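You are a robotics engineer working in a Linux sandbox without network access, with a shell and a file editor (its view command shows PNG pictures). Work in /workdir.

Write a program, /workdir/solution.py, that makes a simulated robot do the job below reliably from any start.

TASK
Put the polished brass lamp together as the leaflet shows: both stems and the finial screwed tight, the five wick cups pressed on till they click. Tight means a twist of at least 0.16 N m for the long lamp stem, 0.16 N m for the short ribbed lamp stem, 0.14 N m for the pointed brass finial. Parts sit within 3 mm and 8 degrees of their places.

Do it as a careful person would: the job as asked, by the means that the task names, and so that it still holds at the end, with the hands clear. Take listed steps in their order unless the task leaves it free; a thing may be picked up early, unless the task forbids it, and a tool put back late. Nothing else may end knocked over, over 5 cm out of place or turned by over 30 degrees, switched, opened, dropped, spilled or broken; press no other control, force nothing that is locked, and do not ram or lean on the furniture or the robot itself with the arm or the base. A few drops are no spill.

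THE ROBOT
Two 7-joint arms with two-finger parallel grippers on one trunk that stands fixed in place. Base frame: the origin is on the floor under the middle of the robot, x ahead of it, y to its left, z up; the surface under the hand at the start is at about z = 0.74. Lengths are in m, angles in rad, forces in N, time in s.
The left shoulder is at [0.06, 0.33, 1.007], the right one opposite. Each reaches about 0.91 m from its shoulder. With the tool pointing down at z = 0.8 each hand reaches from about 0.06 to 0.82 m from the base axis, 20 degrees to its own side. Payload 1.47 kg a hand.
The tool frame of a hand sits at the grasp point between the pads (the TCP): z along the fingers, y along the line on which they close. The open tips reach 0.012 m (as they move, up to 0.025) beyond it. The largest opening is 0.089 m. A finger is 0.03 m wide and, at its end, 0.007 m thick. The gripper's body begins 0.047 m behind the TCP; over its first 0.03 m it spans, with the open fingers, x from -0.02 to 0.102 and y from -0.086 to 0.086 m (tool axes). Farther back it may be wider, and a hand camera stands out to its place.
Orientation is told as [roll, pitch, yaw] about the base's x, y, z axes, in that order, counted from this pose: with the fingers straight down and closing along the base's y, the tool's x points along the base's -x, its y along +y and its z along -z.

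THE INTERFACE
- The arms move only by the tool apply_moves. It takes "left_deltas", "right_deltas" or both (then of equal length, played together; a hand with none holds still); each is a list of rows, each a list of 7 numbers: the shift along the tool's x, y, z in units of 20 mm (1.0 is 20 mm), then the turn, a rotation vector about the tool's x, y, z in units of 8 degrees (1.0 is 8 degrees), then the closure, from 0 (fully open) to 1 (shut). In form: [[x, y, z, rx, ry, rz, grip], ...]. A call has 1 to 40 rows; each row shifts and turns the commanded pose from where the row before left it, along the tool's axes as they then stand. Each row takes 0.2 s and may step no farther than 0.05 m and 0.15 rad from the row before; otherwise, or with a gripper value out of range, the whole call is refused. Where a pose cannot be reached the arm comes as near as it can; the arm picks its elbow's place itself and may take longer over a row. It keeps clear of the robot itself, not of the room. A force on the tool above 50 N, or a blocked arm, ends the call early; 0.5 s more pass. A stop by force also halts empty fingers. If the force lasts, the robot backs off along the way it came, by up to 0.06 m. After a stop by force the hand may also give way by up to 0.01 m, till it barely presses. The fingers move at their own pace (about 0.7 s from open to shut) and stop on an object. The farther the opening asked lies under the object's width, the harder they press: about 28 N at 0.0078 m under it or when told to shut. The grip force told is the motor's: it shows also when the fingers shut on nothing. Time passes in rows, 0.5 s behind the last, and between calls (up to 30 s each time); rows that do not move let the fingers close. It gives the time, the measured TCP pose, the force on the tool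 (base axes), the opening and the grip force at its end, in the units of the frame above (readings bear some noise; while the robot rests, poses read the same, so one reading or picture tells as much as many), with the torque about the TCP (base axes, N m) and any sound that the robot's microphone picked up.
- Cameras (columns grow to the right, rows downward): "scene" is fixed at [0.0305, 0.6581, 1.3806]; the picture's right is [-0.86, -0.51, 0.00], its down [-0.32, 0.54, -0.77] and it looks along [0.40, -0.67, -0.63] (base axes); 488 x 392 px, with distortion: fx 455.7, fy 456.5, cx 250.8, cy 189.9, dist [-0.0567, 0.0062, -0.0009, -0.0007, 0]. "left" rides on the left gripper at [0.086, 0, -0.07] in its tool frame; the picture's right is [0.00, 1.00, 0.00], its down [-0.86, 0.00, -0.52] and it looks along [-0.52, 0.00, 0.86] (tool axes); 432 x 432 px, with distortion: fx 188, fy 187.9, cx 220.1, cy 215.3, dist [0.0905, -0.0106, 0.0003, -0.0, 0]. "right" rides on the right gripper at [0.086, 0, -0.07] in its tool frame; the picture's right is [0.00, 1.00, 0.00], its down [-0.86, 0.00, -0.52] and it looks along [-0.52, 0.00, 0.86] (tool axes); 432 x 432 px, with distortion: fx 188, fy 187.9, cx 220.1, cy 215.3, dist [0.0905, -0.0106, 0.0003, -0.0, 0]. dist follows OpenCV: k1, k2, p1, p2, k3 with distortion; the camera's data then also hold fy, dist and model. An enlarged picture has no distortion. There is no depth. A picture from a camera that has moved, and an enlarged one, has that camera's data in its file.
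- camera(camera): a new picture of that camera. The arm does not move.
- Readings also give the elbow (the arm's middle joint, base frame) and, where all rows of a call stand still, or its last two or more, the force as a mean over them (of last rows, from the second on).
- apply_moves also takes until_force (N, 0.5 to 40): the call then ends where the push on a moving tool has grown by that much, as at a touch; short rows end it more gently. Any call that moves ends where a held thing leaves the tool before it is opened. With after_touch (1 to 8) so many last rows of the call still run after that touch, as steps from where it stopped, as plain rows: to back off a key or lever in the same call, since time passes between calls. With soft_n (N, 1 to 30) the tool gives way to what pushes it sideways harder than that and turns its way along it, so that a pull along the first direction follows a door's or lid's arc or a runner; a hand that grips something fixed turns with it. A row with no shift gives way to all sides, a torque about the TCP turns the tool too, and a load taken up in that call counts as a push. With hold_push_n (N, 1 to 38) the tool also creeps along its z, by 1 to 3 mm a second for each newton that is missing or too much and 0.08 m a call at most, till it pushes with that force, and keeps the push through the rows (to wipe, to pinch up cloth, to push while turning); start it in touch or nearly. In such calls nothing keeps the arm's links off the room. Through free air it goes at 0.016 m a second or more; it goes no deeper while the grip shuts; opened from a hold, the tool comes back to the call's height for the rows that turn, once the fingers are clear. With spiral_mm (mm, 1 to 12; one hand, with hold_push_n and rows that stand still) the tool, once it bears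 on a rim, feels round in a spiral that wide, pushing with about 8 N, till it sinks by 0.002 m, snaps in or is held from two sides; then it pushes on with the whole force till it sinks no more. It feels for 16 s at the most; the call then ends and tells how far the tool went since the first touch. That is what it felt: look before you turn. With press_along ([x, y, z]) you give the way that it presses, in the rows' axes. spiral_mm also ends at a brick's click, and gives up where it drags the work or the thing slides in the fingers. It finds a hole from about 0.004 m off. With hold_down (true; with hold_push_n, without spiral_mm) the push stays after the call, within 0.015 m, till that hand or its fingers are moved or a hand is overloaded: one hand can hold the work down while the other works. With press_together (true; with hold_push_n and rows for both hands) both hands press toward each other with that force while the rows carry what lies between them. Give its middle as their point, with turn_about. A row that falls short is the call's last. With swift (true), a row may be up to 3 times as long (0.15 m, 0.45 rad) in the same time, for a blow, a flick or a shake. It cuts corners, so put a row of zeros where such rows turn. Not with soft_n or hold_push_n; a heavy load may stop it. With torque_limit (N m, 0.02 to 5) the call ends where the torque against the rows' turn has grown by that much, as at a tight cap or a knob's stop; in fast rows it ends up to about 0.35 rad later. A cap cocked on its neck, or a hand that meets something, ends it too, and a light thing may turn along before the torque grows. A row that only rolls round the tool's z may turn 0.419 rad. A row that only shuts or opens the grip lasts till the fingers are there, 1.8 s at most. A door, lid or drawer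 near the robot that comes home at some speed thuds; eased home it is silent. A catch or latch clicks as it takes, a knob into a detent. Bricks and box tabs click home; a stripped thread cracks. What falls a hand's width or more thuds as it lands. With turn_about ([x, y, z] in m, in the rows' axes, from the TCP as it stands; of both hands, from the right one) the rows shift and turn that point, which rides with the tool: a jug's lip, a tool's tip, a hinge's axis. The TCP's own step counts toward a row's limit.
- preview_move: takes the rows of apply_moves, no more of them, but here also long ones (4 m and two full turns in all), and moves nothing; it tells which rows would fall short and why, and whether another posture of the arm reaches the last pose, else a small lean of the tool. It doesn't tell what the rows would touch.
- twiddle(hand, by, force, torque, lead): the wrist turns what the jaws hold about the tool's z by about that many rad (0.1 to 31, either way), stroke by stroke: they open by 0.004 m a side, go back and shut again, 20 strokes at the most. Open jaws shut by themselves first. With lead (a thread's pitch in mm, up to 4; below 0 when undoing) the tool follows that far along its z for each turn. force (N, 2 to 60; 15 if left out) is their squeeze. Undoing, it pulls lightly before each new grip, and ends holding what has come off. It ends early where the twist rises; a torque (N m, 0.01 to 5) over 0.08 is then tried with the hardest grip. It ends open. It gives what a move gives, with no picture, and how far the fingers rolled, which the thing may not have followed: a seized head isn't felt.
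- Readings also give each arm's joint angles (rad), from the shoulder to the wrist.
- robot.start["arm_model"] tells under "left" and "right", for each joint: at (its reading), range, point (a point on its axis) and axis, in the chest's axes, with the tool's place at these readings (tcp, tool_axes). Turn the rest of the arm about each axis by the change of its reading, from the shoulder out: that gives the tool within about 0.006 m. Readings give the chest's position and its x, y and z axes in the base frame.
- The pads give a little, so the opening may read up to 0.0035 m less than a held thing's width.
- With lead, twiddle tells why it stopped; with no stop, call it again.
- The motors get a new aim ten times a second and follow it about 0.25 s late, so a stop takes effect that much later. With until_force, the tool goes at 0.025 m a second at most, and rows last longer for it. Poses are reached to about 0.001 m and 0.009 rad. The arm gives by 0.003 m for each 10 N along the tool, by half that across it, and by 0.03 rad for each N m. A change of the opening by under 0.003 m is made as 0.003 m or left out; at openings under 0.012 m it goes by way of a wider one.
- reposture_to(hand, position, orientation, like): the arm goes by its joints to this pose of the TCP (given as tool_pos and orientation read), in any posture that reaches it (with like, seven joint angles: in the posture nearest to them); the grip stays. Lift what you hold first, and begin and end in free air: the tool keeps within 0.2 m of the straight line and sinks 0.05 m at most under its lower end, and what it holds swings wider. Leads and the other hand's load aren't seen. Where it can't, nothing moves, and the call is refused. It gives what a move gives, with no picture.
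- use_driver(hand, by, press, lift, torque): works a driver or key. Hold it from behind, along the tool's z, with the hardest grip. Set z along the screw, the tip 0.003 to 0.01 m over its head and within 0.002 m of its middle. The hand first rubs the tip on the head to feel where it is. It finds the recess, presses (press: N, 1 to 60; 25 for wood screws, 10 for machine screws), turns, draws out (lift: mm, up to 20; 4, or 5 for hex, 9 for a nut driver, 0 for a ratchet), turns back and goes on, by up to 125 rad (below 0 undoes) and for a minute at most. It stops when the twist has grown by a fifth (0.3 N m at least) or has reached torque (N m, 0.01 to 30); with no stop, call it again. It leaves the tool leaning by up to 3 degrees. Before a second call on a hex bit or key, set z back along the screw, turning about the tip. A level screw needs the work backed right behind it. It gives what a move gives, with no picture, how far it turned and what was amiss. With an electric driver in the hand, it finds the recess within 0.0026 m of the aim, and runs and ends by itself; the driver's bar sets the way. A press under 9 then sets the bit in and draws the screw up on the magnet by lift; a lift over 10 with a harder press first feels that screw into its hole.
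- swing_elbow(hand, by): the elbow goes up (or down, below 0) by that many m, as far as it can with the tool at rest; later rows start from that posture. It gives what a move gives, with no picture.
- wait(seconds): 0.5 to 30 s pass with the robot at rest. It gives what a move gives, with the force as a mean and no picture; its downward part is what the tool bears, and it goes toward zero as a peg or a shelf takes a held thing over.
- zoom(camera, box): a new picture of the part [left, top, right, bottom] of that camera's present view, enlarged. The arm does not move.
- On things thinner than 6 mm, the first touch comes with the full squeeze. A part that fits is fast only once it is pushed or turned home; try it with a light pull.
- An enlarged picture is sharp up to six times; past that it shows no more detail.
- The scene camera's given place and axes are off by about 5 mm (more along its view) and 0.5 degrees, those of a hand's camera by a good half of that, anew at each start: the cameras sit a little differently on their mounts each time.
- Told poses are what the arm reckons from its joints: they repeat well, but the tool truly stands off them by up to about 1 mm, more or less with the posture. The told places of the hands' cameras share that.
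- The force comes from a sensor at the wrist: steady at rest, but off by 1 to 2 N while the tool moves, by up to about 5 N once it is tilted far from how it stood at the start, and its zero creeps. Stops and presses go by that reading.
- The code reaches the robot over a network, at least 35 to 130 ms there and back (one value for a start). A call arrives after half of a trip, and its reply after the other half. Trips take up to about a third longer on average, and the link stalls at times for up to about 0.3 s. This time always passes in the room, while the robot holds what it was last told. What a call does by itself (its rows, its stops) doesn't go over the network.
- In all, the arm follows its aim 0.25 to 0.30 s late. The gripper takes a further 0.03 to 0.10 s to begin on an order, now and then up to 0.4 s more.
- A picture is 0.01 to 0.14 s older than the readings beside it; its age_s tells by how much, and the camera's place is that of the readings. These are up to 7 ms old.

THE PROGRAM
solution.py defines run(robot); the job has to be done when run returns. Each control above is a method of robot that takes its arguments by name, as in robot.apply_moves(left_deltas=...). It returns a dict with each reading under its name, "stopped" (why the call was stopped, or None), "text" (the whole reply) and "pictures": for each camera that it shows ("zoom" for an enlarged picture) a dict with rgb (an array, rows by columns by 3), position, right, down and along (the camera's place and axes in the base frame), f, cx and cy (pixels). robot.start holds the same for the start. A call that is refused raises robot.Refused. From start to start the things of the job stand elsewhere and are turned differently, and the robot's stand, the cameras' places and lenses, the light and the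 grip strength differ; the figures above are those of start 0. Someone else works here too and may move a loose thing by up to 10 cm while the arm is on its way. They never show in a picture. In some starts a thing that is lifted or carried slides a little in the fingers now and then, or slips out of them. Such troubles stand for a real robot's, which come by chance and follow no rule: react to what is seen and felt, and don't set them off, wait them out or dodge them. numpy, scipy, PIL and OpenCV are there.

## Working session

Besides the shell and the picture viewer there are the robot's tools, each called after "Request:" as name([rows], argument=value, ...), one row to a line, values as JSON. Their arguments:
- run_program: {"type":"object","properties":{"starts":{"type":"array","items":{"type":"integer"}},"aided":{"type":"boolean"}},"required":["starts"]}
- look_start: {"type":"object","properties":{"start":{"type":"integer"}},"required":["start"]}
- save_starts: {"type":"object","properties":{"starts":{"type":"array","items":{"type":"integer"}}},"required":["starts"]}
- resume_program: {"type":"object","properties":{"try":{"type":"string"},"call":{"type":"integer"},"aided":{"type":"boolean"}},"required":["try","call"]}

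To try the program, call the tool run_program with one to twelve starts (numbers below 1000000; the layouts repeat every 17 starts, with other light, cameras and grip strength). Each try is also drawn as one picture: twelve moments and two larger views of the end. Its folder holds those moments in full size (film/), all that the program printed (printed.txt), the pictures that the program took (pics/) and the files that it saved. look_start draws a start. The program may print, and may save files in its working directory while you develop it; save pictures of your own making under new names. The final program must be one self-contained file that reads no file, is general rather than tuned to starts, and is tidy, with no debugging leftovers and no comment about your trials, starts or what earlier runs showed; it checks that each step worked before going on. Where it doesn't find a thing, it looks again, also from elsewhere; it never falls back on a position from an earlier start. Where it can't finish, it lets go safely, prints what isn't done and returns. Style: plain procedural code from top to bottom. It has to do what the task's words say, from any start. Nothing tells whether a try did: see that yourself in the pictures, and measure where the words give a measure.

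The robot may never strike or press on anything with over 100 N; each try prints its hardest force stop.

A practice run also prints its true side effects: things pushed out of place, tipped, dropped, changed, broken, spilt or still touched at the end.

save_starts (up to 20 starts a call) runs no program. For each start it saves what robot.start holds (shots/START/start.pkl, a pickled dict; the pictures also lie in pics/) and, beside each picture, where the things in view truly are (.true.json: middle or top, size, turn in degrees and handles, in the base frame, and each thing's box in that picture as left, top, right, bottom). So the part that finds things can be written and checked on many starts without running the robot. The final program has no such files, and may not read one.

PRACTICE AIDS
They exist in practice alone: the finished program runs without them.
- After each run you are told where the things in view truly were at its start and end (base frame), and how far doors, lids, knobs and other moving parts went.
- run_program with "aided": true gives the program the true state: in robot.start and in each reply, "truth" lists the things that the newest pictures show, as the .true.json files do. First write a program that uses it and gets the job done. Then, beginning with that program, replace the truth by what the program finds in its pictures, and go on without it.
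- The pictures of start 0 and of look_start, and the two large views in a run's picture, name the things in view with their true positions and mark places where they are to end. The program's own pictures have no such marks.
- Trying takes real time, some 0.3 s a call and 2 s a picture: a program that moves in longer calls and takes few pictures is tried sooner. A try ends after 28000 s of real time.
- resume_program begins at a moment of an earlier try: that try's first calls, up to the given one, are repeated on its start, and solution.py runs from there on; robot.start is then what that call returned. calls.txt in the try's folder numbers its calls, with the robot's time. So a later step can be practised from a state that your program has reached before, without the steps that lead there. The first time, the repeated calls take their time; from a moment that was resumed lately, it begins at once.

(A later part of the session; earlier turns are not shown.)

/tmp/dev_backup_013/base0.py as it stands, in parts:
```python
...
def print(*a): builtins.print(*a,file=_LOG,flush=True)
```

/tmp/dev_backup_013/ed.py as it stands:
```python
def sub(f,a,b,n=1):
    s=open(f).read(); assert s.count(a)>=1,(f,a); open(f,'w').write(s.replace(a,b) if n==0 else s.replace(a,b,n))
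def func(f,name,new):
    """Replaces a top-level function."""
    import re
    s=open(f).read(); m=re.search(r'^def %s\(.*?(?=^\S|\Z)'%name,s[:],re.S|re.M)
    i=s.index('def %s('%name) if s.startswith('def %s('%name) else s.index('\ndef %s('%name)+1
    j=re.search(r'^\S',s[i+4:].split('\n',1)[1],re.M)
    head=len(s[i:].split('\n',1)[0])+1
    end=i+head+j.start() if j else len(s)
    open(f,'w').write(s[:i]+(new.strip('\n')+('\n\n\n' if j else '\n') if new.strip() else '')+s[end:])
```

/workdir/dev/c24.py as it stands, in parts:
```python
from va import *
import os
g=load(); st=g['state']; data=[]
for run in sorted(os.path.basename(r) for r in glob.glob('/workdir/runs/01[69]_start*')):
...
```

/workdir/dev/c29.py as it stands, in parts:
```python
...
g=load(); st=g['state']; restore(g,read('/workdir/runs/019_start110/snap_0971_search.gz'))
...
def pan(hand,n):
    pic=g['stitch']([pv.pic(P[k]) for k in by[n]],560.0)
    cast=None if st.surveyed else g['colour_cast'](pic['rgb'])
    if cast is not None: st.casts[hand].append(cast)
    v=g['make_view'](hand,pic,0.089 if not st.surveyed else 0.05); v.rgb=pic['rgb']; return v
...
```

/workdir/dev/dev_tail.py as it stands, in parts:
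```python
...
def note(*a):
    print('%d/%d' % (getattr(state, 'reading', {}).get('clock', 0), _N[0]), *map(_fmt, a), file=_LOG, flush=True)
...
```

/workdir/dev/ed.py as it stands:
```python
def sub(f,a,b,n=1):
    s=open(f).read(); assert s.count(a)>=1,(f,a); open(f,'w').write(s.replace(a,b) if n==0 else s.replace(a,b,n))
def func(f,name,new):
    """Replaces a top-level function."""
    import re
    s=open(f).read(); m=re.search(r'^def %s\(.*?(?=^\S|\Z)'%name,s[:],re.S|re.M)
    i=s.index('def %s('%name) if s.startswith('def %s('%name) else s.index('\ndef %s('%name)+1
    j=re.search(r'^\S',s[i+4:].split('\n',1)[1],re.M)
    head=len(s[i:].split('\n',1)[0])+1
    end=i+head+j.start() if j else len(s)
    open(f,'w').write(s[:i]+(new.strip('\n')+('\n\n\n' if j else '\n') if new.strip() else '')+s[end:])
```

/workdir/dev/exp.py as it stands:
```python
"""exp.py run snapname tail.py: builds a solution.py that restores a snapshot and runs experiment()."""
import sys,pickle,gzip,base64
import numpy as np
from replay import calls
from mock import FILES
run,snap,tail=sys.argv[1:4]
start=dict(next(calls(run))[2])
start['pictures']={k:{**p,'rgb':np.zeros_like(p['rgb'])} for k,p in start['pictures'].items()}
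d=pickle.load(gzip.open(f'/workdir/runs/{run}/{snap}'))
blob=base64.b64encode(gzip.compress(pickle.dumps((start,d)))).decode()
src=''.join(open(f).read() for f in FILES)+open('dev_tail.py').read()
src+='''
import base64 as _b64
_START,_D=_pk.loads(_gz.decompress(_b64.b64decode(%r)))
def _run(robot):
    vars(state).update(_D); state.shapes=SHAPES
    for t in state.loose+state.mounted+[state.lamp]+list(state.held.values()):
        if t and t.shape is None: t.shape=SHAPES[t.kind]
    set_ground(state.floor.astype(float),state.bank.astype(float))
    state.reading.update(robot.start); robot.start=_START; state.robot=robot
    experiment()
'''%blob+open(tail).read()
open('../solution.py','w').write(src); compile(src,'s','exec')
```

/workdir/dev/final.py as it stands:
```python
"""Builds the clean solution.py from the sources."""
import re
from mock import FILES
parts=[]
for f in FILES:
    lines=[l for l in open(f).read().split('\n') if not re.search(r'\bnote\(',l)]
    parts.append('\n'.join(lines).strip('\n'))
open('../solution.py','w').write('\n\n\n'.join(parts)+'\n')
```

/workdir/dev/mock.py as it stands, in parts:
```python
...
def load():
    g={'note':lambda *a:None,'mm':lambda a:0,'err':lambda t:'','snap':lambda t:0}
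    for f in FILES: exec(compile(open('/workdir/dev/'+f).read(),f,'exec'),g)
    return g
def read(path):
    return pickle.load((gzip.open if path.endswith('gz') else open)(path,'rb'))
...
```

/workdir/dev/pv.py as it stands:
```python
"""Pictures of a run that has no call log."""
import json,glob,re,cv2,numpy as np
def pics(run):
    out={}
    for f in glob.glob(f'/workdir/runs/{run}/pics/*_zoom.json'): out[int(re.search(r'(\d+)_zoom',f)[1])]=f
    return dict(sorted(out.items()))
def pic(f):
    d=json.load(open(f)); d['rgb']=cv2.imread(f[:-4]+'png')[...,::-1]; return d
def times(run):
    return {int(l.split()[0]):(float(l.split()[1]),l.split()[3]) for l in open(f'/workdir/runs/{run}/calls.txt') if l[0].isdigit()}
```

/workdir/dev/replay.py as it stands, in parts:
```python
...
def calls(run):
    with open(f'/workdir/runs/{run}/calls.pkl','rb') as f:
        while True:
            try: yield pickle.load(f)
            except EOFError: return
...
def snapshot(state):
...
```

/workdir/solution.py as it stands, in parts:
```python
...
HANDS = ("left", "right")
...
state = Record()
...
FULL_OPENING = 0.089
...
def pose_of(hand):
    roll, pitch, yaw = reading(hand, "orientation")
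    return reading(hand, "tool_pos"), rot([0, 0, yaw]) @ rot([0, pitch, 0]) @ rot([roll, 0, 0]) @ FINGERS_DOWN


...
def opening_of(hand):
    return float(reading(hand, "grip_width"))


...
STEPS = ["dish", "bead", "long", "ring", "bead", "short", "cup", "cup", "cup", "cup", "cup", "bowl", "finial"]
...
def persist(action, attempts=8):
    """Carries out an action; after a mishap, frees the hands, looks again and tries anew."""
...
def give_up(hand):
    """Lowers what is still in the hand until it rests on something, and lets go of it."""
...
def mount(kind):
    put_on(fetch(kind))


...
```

```bash
cd /workdir/dev; cat > c30.py <<'E'
src=open('c29.py').read().split('# all but the cups')[0]
exec(src)
import types,gzip
start=pickle.load(open('/workdir/shots/127/start.pkl','rb'))
st.robot=types.SimpleNamespace(start=start); st.arms={h:g['read_arm'](h) for h in H}
for h in H: st.arms[h].parked=g['parked_links'](h)
for kind in ["dish","bead","long","ring","bead","short"]: g['add_to_lamp'](kind,g['open_seats'](kind)[0][0],0.0)
vs=[pan('left',n) for n in (1050,1059,1069,1079,1089)]
print(g['locate_lamp'](vs,0.13),st.lamp.p,g['yaw_of'](st.lamp))
pegs=g['open_seats']('cup')[0]
a=[g['absence'](g['new_thing']('cup',st.lamp.p+st.lamp.R@s,np.eye(3)),vs) for s in pegs]; print(a)
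for k in np.argsort(a)[:4]: g['add_to_lamp']('cup',pegs[k],0.0)
st.loose=[]; g['take_stock'](vs); st.loose=[t for t in st.loose if t.kind!='cup']; print([(t.kind,t.p) for t in st.loose])
st.held={h:None for h in H}; st.parked={'left':True,'right':False}; st.closure={'left':0.0,'right':1-0.047/0.089}; st.warned=False
d=snapshot(st); pickle.dump(d,gzip.open('/workdir/runs/022_start127/snap_0986.gz','wb'))
P2=pv.pics('022_start127'); print(pv.pic(P2[max(n for n in P2 if n<1050)])['position'])
E
python3 c30.py 2>&1 | cut -c1-300 | tail; python3 - <<'E'
from ed import *
sub('exp.py',"start=dict(next(calls(run))[2])","import os\nstart=dict(next(calls(run))[2]) if os.path.exists(f'/workdir/runs/{run}/calls.pkl') else dict(pickle.load(open('/workdir/shots/%s/start.pkl'%run.split('start')[1],'rb')))")
E
```

```text
table rows [0.18 0.88] [ 0.  -0.7]
True [0.42 0.02 0.75] 0.09622703034557806
[np.float64(0.00042434315216238196), np.float64(0.0015120459661973724), np.float64(0.5398828301036503), np.float64(0.007250665877478544), np.float64(0.008727646102507059)]
stock [] missing ['cup', 'bowl', 'finial']
[]
[0.3129, -0.0819, 1.0951]
```

```bash
cd /workdir/dev; (timeout 560 python3 mock.py snaps/L5/s.gz snaps/L9/s.gz snaps/L8/s.gz snaps/L1/s.gz 2>&1 | cut -c1-500)
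```

```text
L5 cpu 24 robot 570: l:long(t1.6 s1.07 f1 d12 r0.0) >[0.65 0.09] r:finial(t1.6 s1.13 f1 d8 r-0.0) ~l >[ 0.46 -0.17] r:short(t1.6 s2.22 f1 d5 r-0.0) >[ 0.54 -0.23]LYING r:short(t1.6 s1.00 f1 d10 r-0.0) >[ 0.55 -0.22] r:cup(t1.2 s0.64 f1 d10 r0.0) >[ 0.38 -0.29] ~r l:dish r:bead l:long l:ring ~l l:bead r:short r:cup ~r l:cup ~l r:cup l:cup r:cup r:bowl ~r r:finial
L9 cpu 28 robot 523: r:short(t1.6 s1.19 f1 d10 r0.0) >[ 0.34 -0.17] ~r l:long(t1.6 s1.16 f1 d12 r0.0) >[0.58 0.12] ~l r:finial(t1.6 s0.97 f1 d8 r0.0) >[ 0.48 -0.17] l:dish l:bead l:long ~l l:ring(t0.0 s0.20 f1 d0 r-0.0) >[0.43 0.26] l:ring l:bead r:short ~l r:cup l:cup r:cup r:cup r:cup r:bowl r:finial
L8 cpu 34 robot 597: ~l l:long(t1.6 s1.34 f1 d10 r-0.0) >[0.26 0.12] ~l l:cup >[0.62 0.07] r:short(t1.6 s1.19 f1 d12 r0.0) >[ 0.46 -0.22] ~r r:cup(t1.2 s1.08 f1 d10 r0.0) >[ 0.38 -0.27] l:finial(t1.6 s0.98 f1 d8 r0.0) >[0.6  0.16] l:dish r:bead ~r l:long ~l r:ring l:bead r:short ~r l:cup r:cup r:cup ~r r:cup r:cup r:bowl ~r l:finial
L1 cpu 32 robot 558: l:long(t1.6 s1.29 f1 d12 r0.0) >[0.38 0.24] ~l r:cup >[ 0.36 -0.12] r:bowl >[ 0.48 -0.15] r:finial(t1.6 s0.97 f1 d8 r0.0) >[ 0.26 -0.08] r:cup(t1.2 s1.19 f1 d12 r-0.0) >[0.62 0.12] r:short(t1.5 s0.95 f1 d10 r0.0) >[ 0.29 -0.15] ~r l:dish l:bead l:long l:ring l:bead ~l r:short r:cup ~r l:cup r:cup r:cup r:cup r:bowl r:finial
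```

```bash
cd /workdir/dev; cat > x5.py <<'E'
def experiment():
    state.closure['right'] = float(1 - opening_of('right') / FULL_OPENING)
    note('start', pose_of('right')[0], pose_of('left')[0], opening_of('right'), opening_of('left'))
    state.closure['left'] = float(np.clip(1 - opening_of('left') / FULL_OPENING, 0, 1))
    if pose_of('left')[0][1] < 0.4: state.parked = {'left': False, 'right': True}
    for kind in STEPS[len(state.mounted) - 1:]:
        persist(lambda: mount(kind))
    persist(inspect)
    note('finished')
    for hand in sorted(HANDS, key=lambda hand: state.parked[hand]):
        give_up(hand)
E
python3 exp.py 022_start127 snap_0986.gz x5.py; ls -la ../solution.py
```

```text
-rw-r--r-- 1 agent agent 1063672 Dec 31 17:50 ../solution.py
```

Request:
resume_program(try="022_start127", call=986, aided=true)

```text
start 127: the program ran to its end; ended at 1630 s after 444 calls; force stops 0; side effects: none; picture: runs/024_start127/film.png
truly, at the start (base frame, m): wide drip dish middle [0.491, 0.277, 0.762], turned 138.0 degrees; brass bead middle [0.543, 0.085, 0.762], turned 8.0 degrees; five-armed lamp ring middle [0.299, 0.243, 0.764], turned 110.0 degrees; brass bead middle [0.404, -0.11, 0.762], turned 90.0 degrees; five-lipped oil bowl middle [0.516, -0.332, 0.759], turned -25.0 degrees; long lamp stem middle [0.319, 0.078, 0.766], turned 43.0 degrees; short ribbed lamp stem middle [0.287, -0.111, 0.766], turned 174.0 degrees; small wick cup middle [0.294, -0.05, 0.765], turned 90.0 degrees; small wick cup middle [0.236, -0.066, 0.765], turned 50.0 degrees; small wick cup middle [0.54, -0.227, 0.765], turned -135.0 degrees; small wick cup middle [0.38, -0.19, 0.765], turned 39.0 degrees; small wick cup middle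 [0.562, -0.165, 0.755], turned -91.0 degrees; pointed brass finial middle [0.38, -0.354, 0.753], turned -58.0 degrees; brass lamp foot middle [0.429, 0.01, 0.799], turned 90.0 degrees; red felt board middle [0.389, 0.01, 0.746], turned -90.0 degrees; brass lamp leaflet middle [0.734, -0.264, 0.873], turned -100.0 degrees
truly, at the end (base frame, m): wide drip dish middle [0.417, 0.018, 0.808], turned 114.0 degrees; brass bead middle [0.418, 0.017, 0.942], turned -11.0 degrees; five-armed lamp ring middle [0.413, 0.02, 0.92], turned 57.0 degrees; brass bead middle [0.417, 0.017, 0.828], turned 63.0 degrees; five-lipped oil bowl middle [0.418, 0.017, 1.008], turned -17.0 degrees; long lamp stem middle [0.417, 0.017, 0.899], turned -44.0 degrees; short ribbed lamp stem middle [0.417, 0.017, 0.99], turned -127.0 degrees; small wick cup middle [0.437, -0.036, 0.938], turned 21.0 degrees; small wick cup middle [0.371, 0.047, 0.938], turned -76.0 degrees; small wick cup middle [0.432, 0.071, 0.938], turned -58.0 degrees; small wick cup middle [0.473, 0.019, 0.938], turned 58.0 degrees; small wick cup middle [0.374, -0.019, 0.938], turned -94.0 degrees; pointed brass finial middle [0.417, 0.017, 1.047], turned -87.0 degrees
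Trying again: the cup is missing
Trying again: the finial slipped out of the fingers
```

```bash
cd /workdir/dev; cut -c1-210 ../runs/024_start127/dev.txt | head -120
```

```text
1166/0 start [0.375 -0.022 1.03] [0.33 0.5 1.07] 0.048 0.045
1172/3 RETRY the cup is missing
1202/52 lamp [-0.1 -0.1] yaw -0 m 0.911 0.948 abs 0.002 ERR[-0.3 0.7 0.5] t0/0
1202/52 stock () missing (cup, bowl, finial)
1209/56 reposture left 0 [-0.588 -0.545 0.019 2.25 0.012 1.44 -0.574]
1229/84 lamp [1.3 -0.6] yaw 0.023 m 0.905 0.057 abs 0.013 ERR[0.9 0.3 -0.4] t0/0
1229/84 stock ((bowl, [0.515 -0.331 0.759], 18, False, 0.906), (finial, [0.409 -0.366 0.768], 0, True, 0.95)) missing (cup)
1255/133 lamp [0.6 -0.8] yaw 0.003 m 0.901 0.818 abs 0.003 ERR[0.2 0.1 -0.1] t0/0
1255/133 stock ((cup, [0.124 -0.055 0.753], 0, True, 0.862)) missing ()
1255/133 PICK right cup [0.124 -0.055 0.753] t 0
1263/139 close [1.9 0.1 -0] ax 0 m 0.867 0.108 abs 0 ERR[0.7 0.4 -0.4] t0/0
1274/147 gripped 35.6  [-0.7 -0.2 0.2] [0.5 0.4 0.1]
1274/148 absence 0 ERR[-0.1 0.4 -0.4] t0/0
1288/156 rim drop [0.6 0 36.4] ERR[-0 0 -0.4] t0/0
1288/156 load [-0 -0 -0] ax [0 0] m 0.778 0.01 abs 0 ERR[-0 -0 -0.4] t0/0 was ERR[-0 0 -0.4] t0/0
1288/156 load [-2.4 -0.1 3.4] ax [0.068 -0] m 1 0.014 abs 0 ERR[1.2 -0.8 -3.9] t4/0 was ERR[-0 0 -0.4] t0/0
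1288/157 lamp [-0.7 1.2] yaw 0.003 m 0.849 0.27 abs 0.002 ERR[-0.4 1 0.2] t0/0
1292/159 lowered 0.7 of 8 [0.3 -0.2] [0.2 0.4 1]
1298/164 rim [-0.4 0.8 0.7] False
1303/170 SOUND (snap)
1305/170 press [-0.5 1.7 -1.9] [-2.9 -0.5 15.7] snap 0.028
1307/172 PUT cup True
1311/177 lamp [0.3 -0.1] yaw -0.042 m 0.904 0.618 abs 0.011 ERR[-0.1 0.9 0.2] t0/0
1311/177 PICK right bowl [0.515 -0.331 0.759] t 0.321
1320/184 close [-0.7 -0.1 -0.1] ax 0.012 m 0.918 0.202 abs 0 ERR[-1.3 0.4 0] t19/19
1330/191 gripped 24.1  [-0.3 -0 0.2] [0.8 0.9 0.4]
1330/192 absence 0.001 ERR[-0.4 0.4 0] t19/19
1340/201 load [-0.7 0.2 0.9] ax [-0.001 0.001] m 0.877 0.075 abs 0.016 ERR[0.2 0.4 -1.3] t0/1 was ERR[-0.5 0.8 -0.5] t0/1
1340/201 load [-2.6 0.3 1.9] ax [0.004 0.003] m 0.849 0.068 abs 0 ERR[1.6 -0.9 -2.4] t1/1 was ERR[-0.5 0.8 -0.5] t0/1
1340/202 lamp [0.6 -0.6] yaw -0.004 m 0.855 0.442 abs 0.002 ERR[0.4 0.5 -0.2] t0/0
1345/204 lowered 20.1 of 30 [0.5 -0.1] [-0.6 -0.1 -1.4]
1360/219 pushed -0.2 [0.2 -0.1] [-0.2 -1.2 8.9]
1360/219 PUT bowl True
1364/224 lamp [0.2 0.6] yaw 0.004 m 0.846 0.405 abs 0.001 ERR[0.6 1 -0.3] t0/0
1364/224 PICK right finial [0.409 -0.366 0.768] t 0.001
1372/230 close [-0.5 0.4 -0] ax 0.001 m 0.857 0.09 abs 0.001 ERR[0.1 0.6 -0.5] t0/0
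1382/238 gripped 26.7  [0.6 -0.2 0.5] [-0.1 0.5 0]
1382/239 absence 0 ERR[-0 -0.6 -0.5] t0/0
1384/241 SOUND (thud)
1386/242 RETRY the finial slipped out of the fingers
1395/261 lamp [0 0] yaw 0 m 0 0 abs 0 ERR[0.6 1.2 -0.4] t0/0
1395/261 stock ((finial, [0.399 -0.415 0.752], 90, False, 0.97)) missing ()
1395/261 PICK right finial [0.399 -0.415 0.752] t 1.56 s 1.12 1 d 0.009 0.006
1404/267 close [0.5 2.4 -0] ax 0.009 m 0.988 0.12 abs 0 ERR[1.1 1.3 -2.1] t90/90
1411/271 gripped 26.4  [-0.3 -0 0.1] [0 0.7 0.4]
1411/272 absence 0.002 ERR[0.1 2.3 -1.1] t90/90
1414/275 load [-0.2 0.1 -1.1] ax [-0.002 0] m 0.778 0.021 abs 0.013 ERR[0.2 1.6 -0.8] t90/90 was ERR[0.4 1.9 -2] t90/90
1414/275 load [-0.3 0.1 3.1] ax [-0.068 -0] m 0.667 0.018 abs 0 ERR[0.7 3.8 -0.9] t82/90 was ERR[0.4 1.9 -2] t90/90
1414/276 SET DOWN [0.408 -0.364 0.739] (-2.36, [-0 1.13 0]) 0
1423/281 load [-0.3 -0.1 -2.2] ax [0.004 0] m 0.667 0.021 abs 0.03 ERR[-0.1 -0.3 -0.7] t1/0 was ERR[1.3 0.9 -1.4] t0/0
1423/281 load [-6 -0 2.2] ax [0.022 -0.001] m 0.68 0.026 abs 0.011 ERR[1.9 1.5 -7.8] t3/0 was ERR[1.3 0.9 -1.4] t0/0
1427/284 down True [0.2 -0.5 0.2]
1435/290 PICK right finial [0.408 -0.365 0.767] t 0
1441/296 close [-0.3 -1 -0.1] ax 0.001 m 0.899 0.093 abs 0.001 ERR[0.9 -0.6 -0.6] t0/0
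1450/303 gripped 26.4  [-0.1 -1.1 0.3] [-0.2 0.6 0]
1450/304 absence 0 ERR[0.9 0.6 -0.6] t0/0
1463/313 load [-0 -0 -0.3] ax [-0 -0] m 0.786 0.016 abs 0 ERR[0.1 0 -0.3] t0/1 was ERR[0 0 -0.6] t0/1
1463/313 load [-4.3 0.1 8.4] ax [0.116 0] m 0.733 0.016 abs 0.006 ERR[1.1 0.3 -9.2] t7/1 was ERR[0 0 -0.6] t0/1
1463/314 lamp [-0.5 -0.6] yaw 0 m 0.841 0.428 abs 0.001 ERR[0.1 0.5 -0.2] t0/0
1466/316 lowered 8.7 of 8 [-0.3 -0.5] [0 -0.2 0.2]
1473/317 first stroke 4.42 None [0.7 -2 0.1] [-0.12 -0.08 0] idle [-0.1 0.2 -1.3]
1485/325 stroke False 1.4 [-0.7 0.2 0] [-0.04 -0.11 -0.02] zero -0.03 0.026 -2.02
1493/330 stroke False 2.1 [-0.7 0 0.3] [0.04 -0.05 0] zero -0.03 0.026 -2.03
1502/335 stroke False 2.81 [0 0.8 0.2] [-0.02 -0.04 -0.04] zero -0.03 0.027 -2.04
1510/340 stroke False 3.1 [1.3 2.2 0] [-0.06 -0.14 -0.03] zero -0.03 0.027 0.459
1531/351 twist 0.02 3.84 [0.8 -1.5 8.1] -1.99
1536/355 twist 0.03 3.95 [-0.1 -0.5 11.4] -2.68
1562/369 twist 0.02 4.67 [0.4 -0.3 7.7] -2.25
1566/373 twist 0.04 4.75 [-0.7 -1.1 10.9] -2.71
1581/385 twist -0.11 4.82 [0 0 0.2] 1.85
1588/391 twist 0.16 4.84 [-1.9 -2.3 10.6] 1.7
1590/393 twist 0.17 4.85 [-1.7 -2.3 10.6] 1.65
1592/395 twist 0.19 4.86 [-1.8 -2.6 10.4] 1.59
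1596/399 twist 0.2 4.87 [-0.3 -0.6 11.3] 1.55
1598/401 twist 0.22 4.87 [-0.7 -1.6 11.5] 1.5
1600/403 twist 0.22 4.88 [-0.6 -0.9 11.6] 1.45
1602/405 twist 0.24 4.89 [-0.7 -0.8 11.8] 1.4
1602/405 PUT finial True
1606/410 lamp [0.4 0.6] yaw -0.012 m 0.889 0.458 abs 0.007 ERR[0.8 0.1 -0.5] t0/0
1622/440 lamp [-0.5 -0.2] yaw 0.004 m 0.895 1.22 abs 0.001 ERR[0.4 -0.1 0.5] t0/0
1622/440 inspect 3 ((foot, 0), (dish, 0.001), (bead, 0), (long, 0), (ring, 0.001), (bead, 0), (short, 0), (cup, 0), (cup, 0.006), (cup, 0.002), (cup, 0.001), (cup, 0), (bowl, 0), (finial, 0))
1622/440 finished
1629/444 reposture right 0 [-0.583 -0.543 0.016 2.24 0.007 1.44 -0.569]
1629/444 END real 1642 s cpu 17 s (227392)
```

View /workdir/runs/024_start127/film.png

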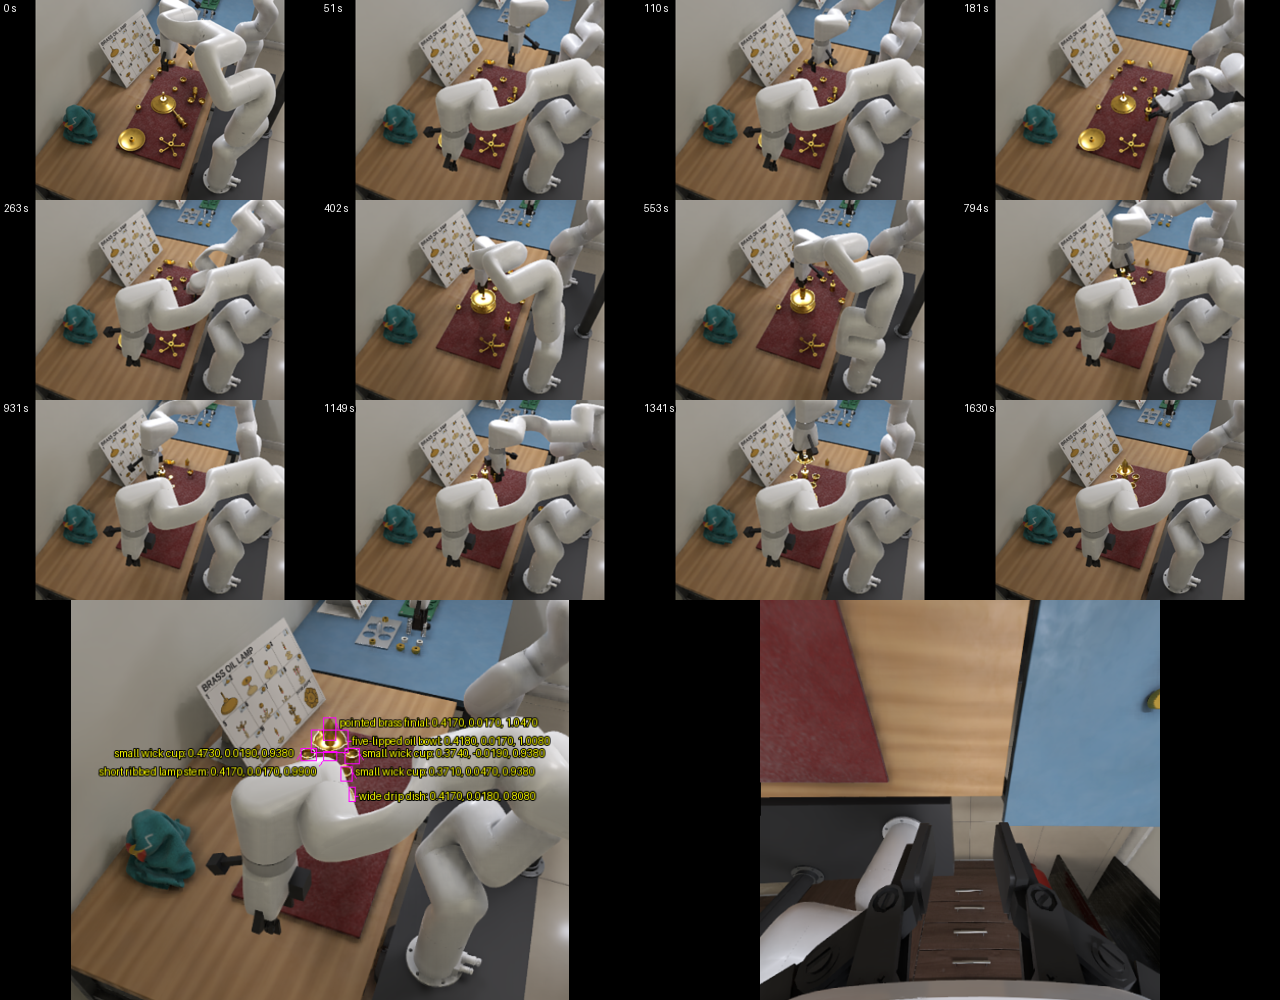

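```bash
cd /workdir/dev; python3 final.py; cp ../solution.py final_v2.py; mkdir -p bak25; cp s[1-7]_*.py bak25/; awk 'length>120' ../solution.py | wc -l; grep -nE "note\(|open\(|pickle|truth|mm\(|err\(" ../solution.py; python3 - <<'E'
import ast,re,builtins
src=open('/workdir/solution.py').read(); tree=ast.parse(src)
names=[n.name for n in tree.body if isinstance(n,(ast.FunctionDef,ast.ClassDef))]+[t.id for n in tree.body if isinstance(n,ast.Assign) for tt in n.targets for t in ast.walk(tt) if isinstance(t,ast.Name)]
print('unused',[n for n in names if len(re.findall(r'\b'+n+r'\b',src))<2])
g={}; exec(src,g)
stored={n.id for n in ast.walk(tree) if isinstance(n,ast.Name) and isinstance(n.ctx,ast.Store)}|{a.arg for a in ast.walk(tree) if isinstance(a,ast.arg)}|{n.name for n in ast.walk(tree) if isinstance(n,(ast.FunctionDef,ast.ExceptHandler))}
print('undefined',{n.id for n in ast.walk(tree) if isinstance(n,ast.Name)}-stored-set(g)-set(dir(builtins)))
E
diff final_v1.py ../solution.py | cut -c1-140
```

```text
0
unused []
undefined set()
37a38
> CUP_HEIGHT = OUTLINES["cup"][-1][0] / 1000
225a227
>     view.pale = np.uint8(np.minimum(soft[..., 1:].mean(2), 255))
417,418c419,420
< # A part that rolls off the near edge of the table is caught by the robot's base and sinks into the gap between them.
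< GAP_WIDTH, GAP_DEPTH = 0.03, 0.012
---
> # A part that rolls off the near edge of the table ends on the robot's base, or sinks into the gap before it.
> GAP_DEPTH = 0.012
572c574,575
<     region = state.table | np.roll(state.table, -int(GAP_WIDTH / MAP_CELL), axis=0)
---
>     table_and_base = np.maximum.accumulate(state.table[::-1])[::-1]
>     region = table_and_base if state.surveyed else state.table
1402a1406,1423
> def rim_drop(view, cup):
>     """How far an upright cup has slid down, told by its rim, which shows even in front of other brass.
> 
>     The rim is paler than the outer wall on the camera's side, and than the inner wall on the far side.
>     """
>     drops = np.arange(-0.008, 0.012, 0.0005)
>     middles = cup.p + (CUP_HEIGHT - drops)[:, None, None] * UP
>     towards = np.arctan2(*(view.place - cup.p)[1::-1])
>     contrasts = []
>     for side, radii in ((0, (0.0172, 0.019)), (np.pi, (0.0174, 0.0156))):
>         arc = np.array([heading(towards + side + angle) for angle in np.linspace(-0.8, 0.8, 25)])
>         rim, wall = (sample(view.pale, project(view, middles + radius * arc)[0], 1, True) for radius in radii)
>         contrasts.append(np.clip(np.log(rim / wall), -0.4, 0.4).mean(1))
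>     score = np.min(contrasts, axis=0) + np.mean(contrasts, axis=0)
>     drop = drops[score.argmax()]
>     return drop if score.max() > 0.25 and 0.0022 < abs(drop) < 0.0102 else 0.0
> 
> 
1406a1428,1429
>     if held.kind == "cup" and tilt_of(in_world(hand, held)) < 0.1:
>         held = state.held[hand] = copy_of(held, p=held.p - rim_drop(view, in_world(hand, held)) * UP @ pose[1])
1715,1716c1738,1742
< def lower_onto(hand, seated):
<     """Lowers the part over its stud or peg, feeling for the hole if it lands on the end. Tells whether it is down."""
---
> def lower_onto(hand, seated, idle):
>     """Lowers the part over its stud or peg. Tells whether it is down.
> 
>     If it lands on the end, it is first given a push; if that does not help, the hand feels round for the hole.
>     """
1724a1751,1752
>         bear(hand, idle, 9, height_over(hand, seated) + 0.004, clicked)
>     if enough < height_over(hand, seated) < stud + 0.005 and not clicked():
1823,1825c1851,1853
<     over_rim = OUTLINES["cup"][-1][0] / 1000 - TOP_GRIP["cup"][0]
<     rim = raised(pose_of(hand), over_rim)
<     let_go(hand, over_rim + 0.008)
---
>     p, R = pose_of(hand)
>     rim = np.append(p[:2], state.lamp.p[2] + SEATS["cup"] + 0.001 + CUP_HEIGHT + tip_reach(0.027)), R
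>     let_go(hand, rim[0][2] + 0.008 - p[2])
1864c1892
<         done = lower_onto(hand, seated)
---
>         done = lower_onto(hand, seated, idle)
1912c1940
<             top = corners_of(state.lamp)[:, 2].max() if kind != "cup" else seated[0][2] + 0.026
---
>             top = corners_of(state.lamp)[:, 2].max() if kind != "cup" else seated[0][2] + CUP_HEIGHT
```

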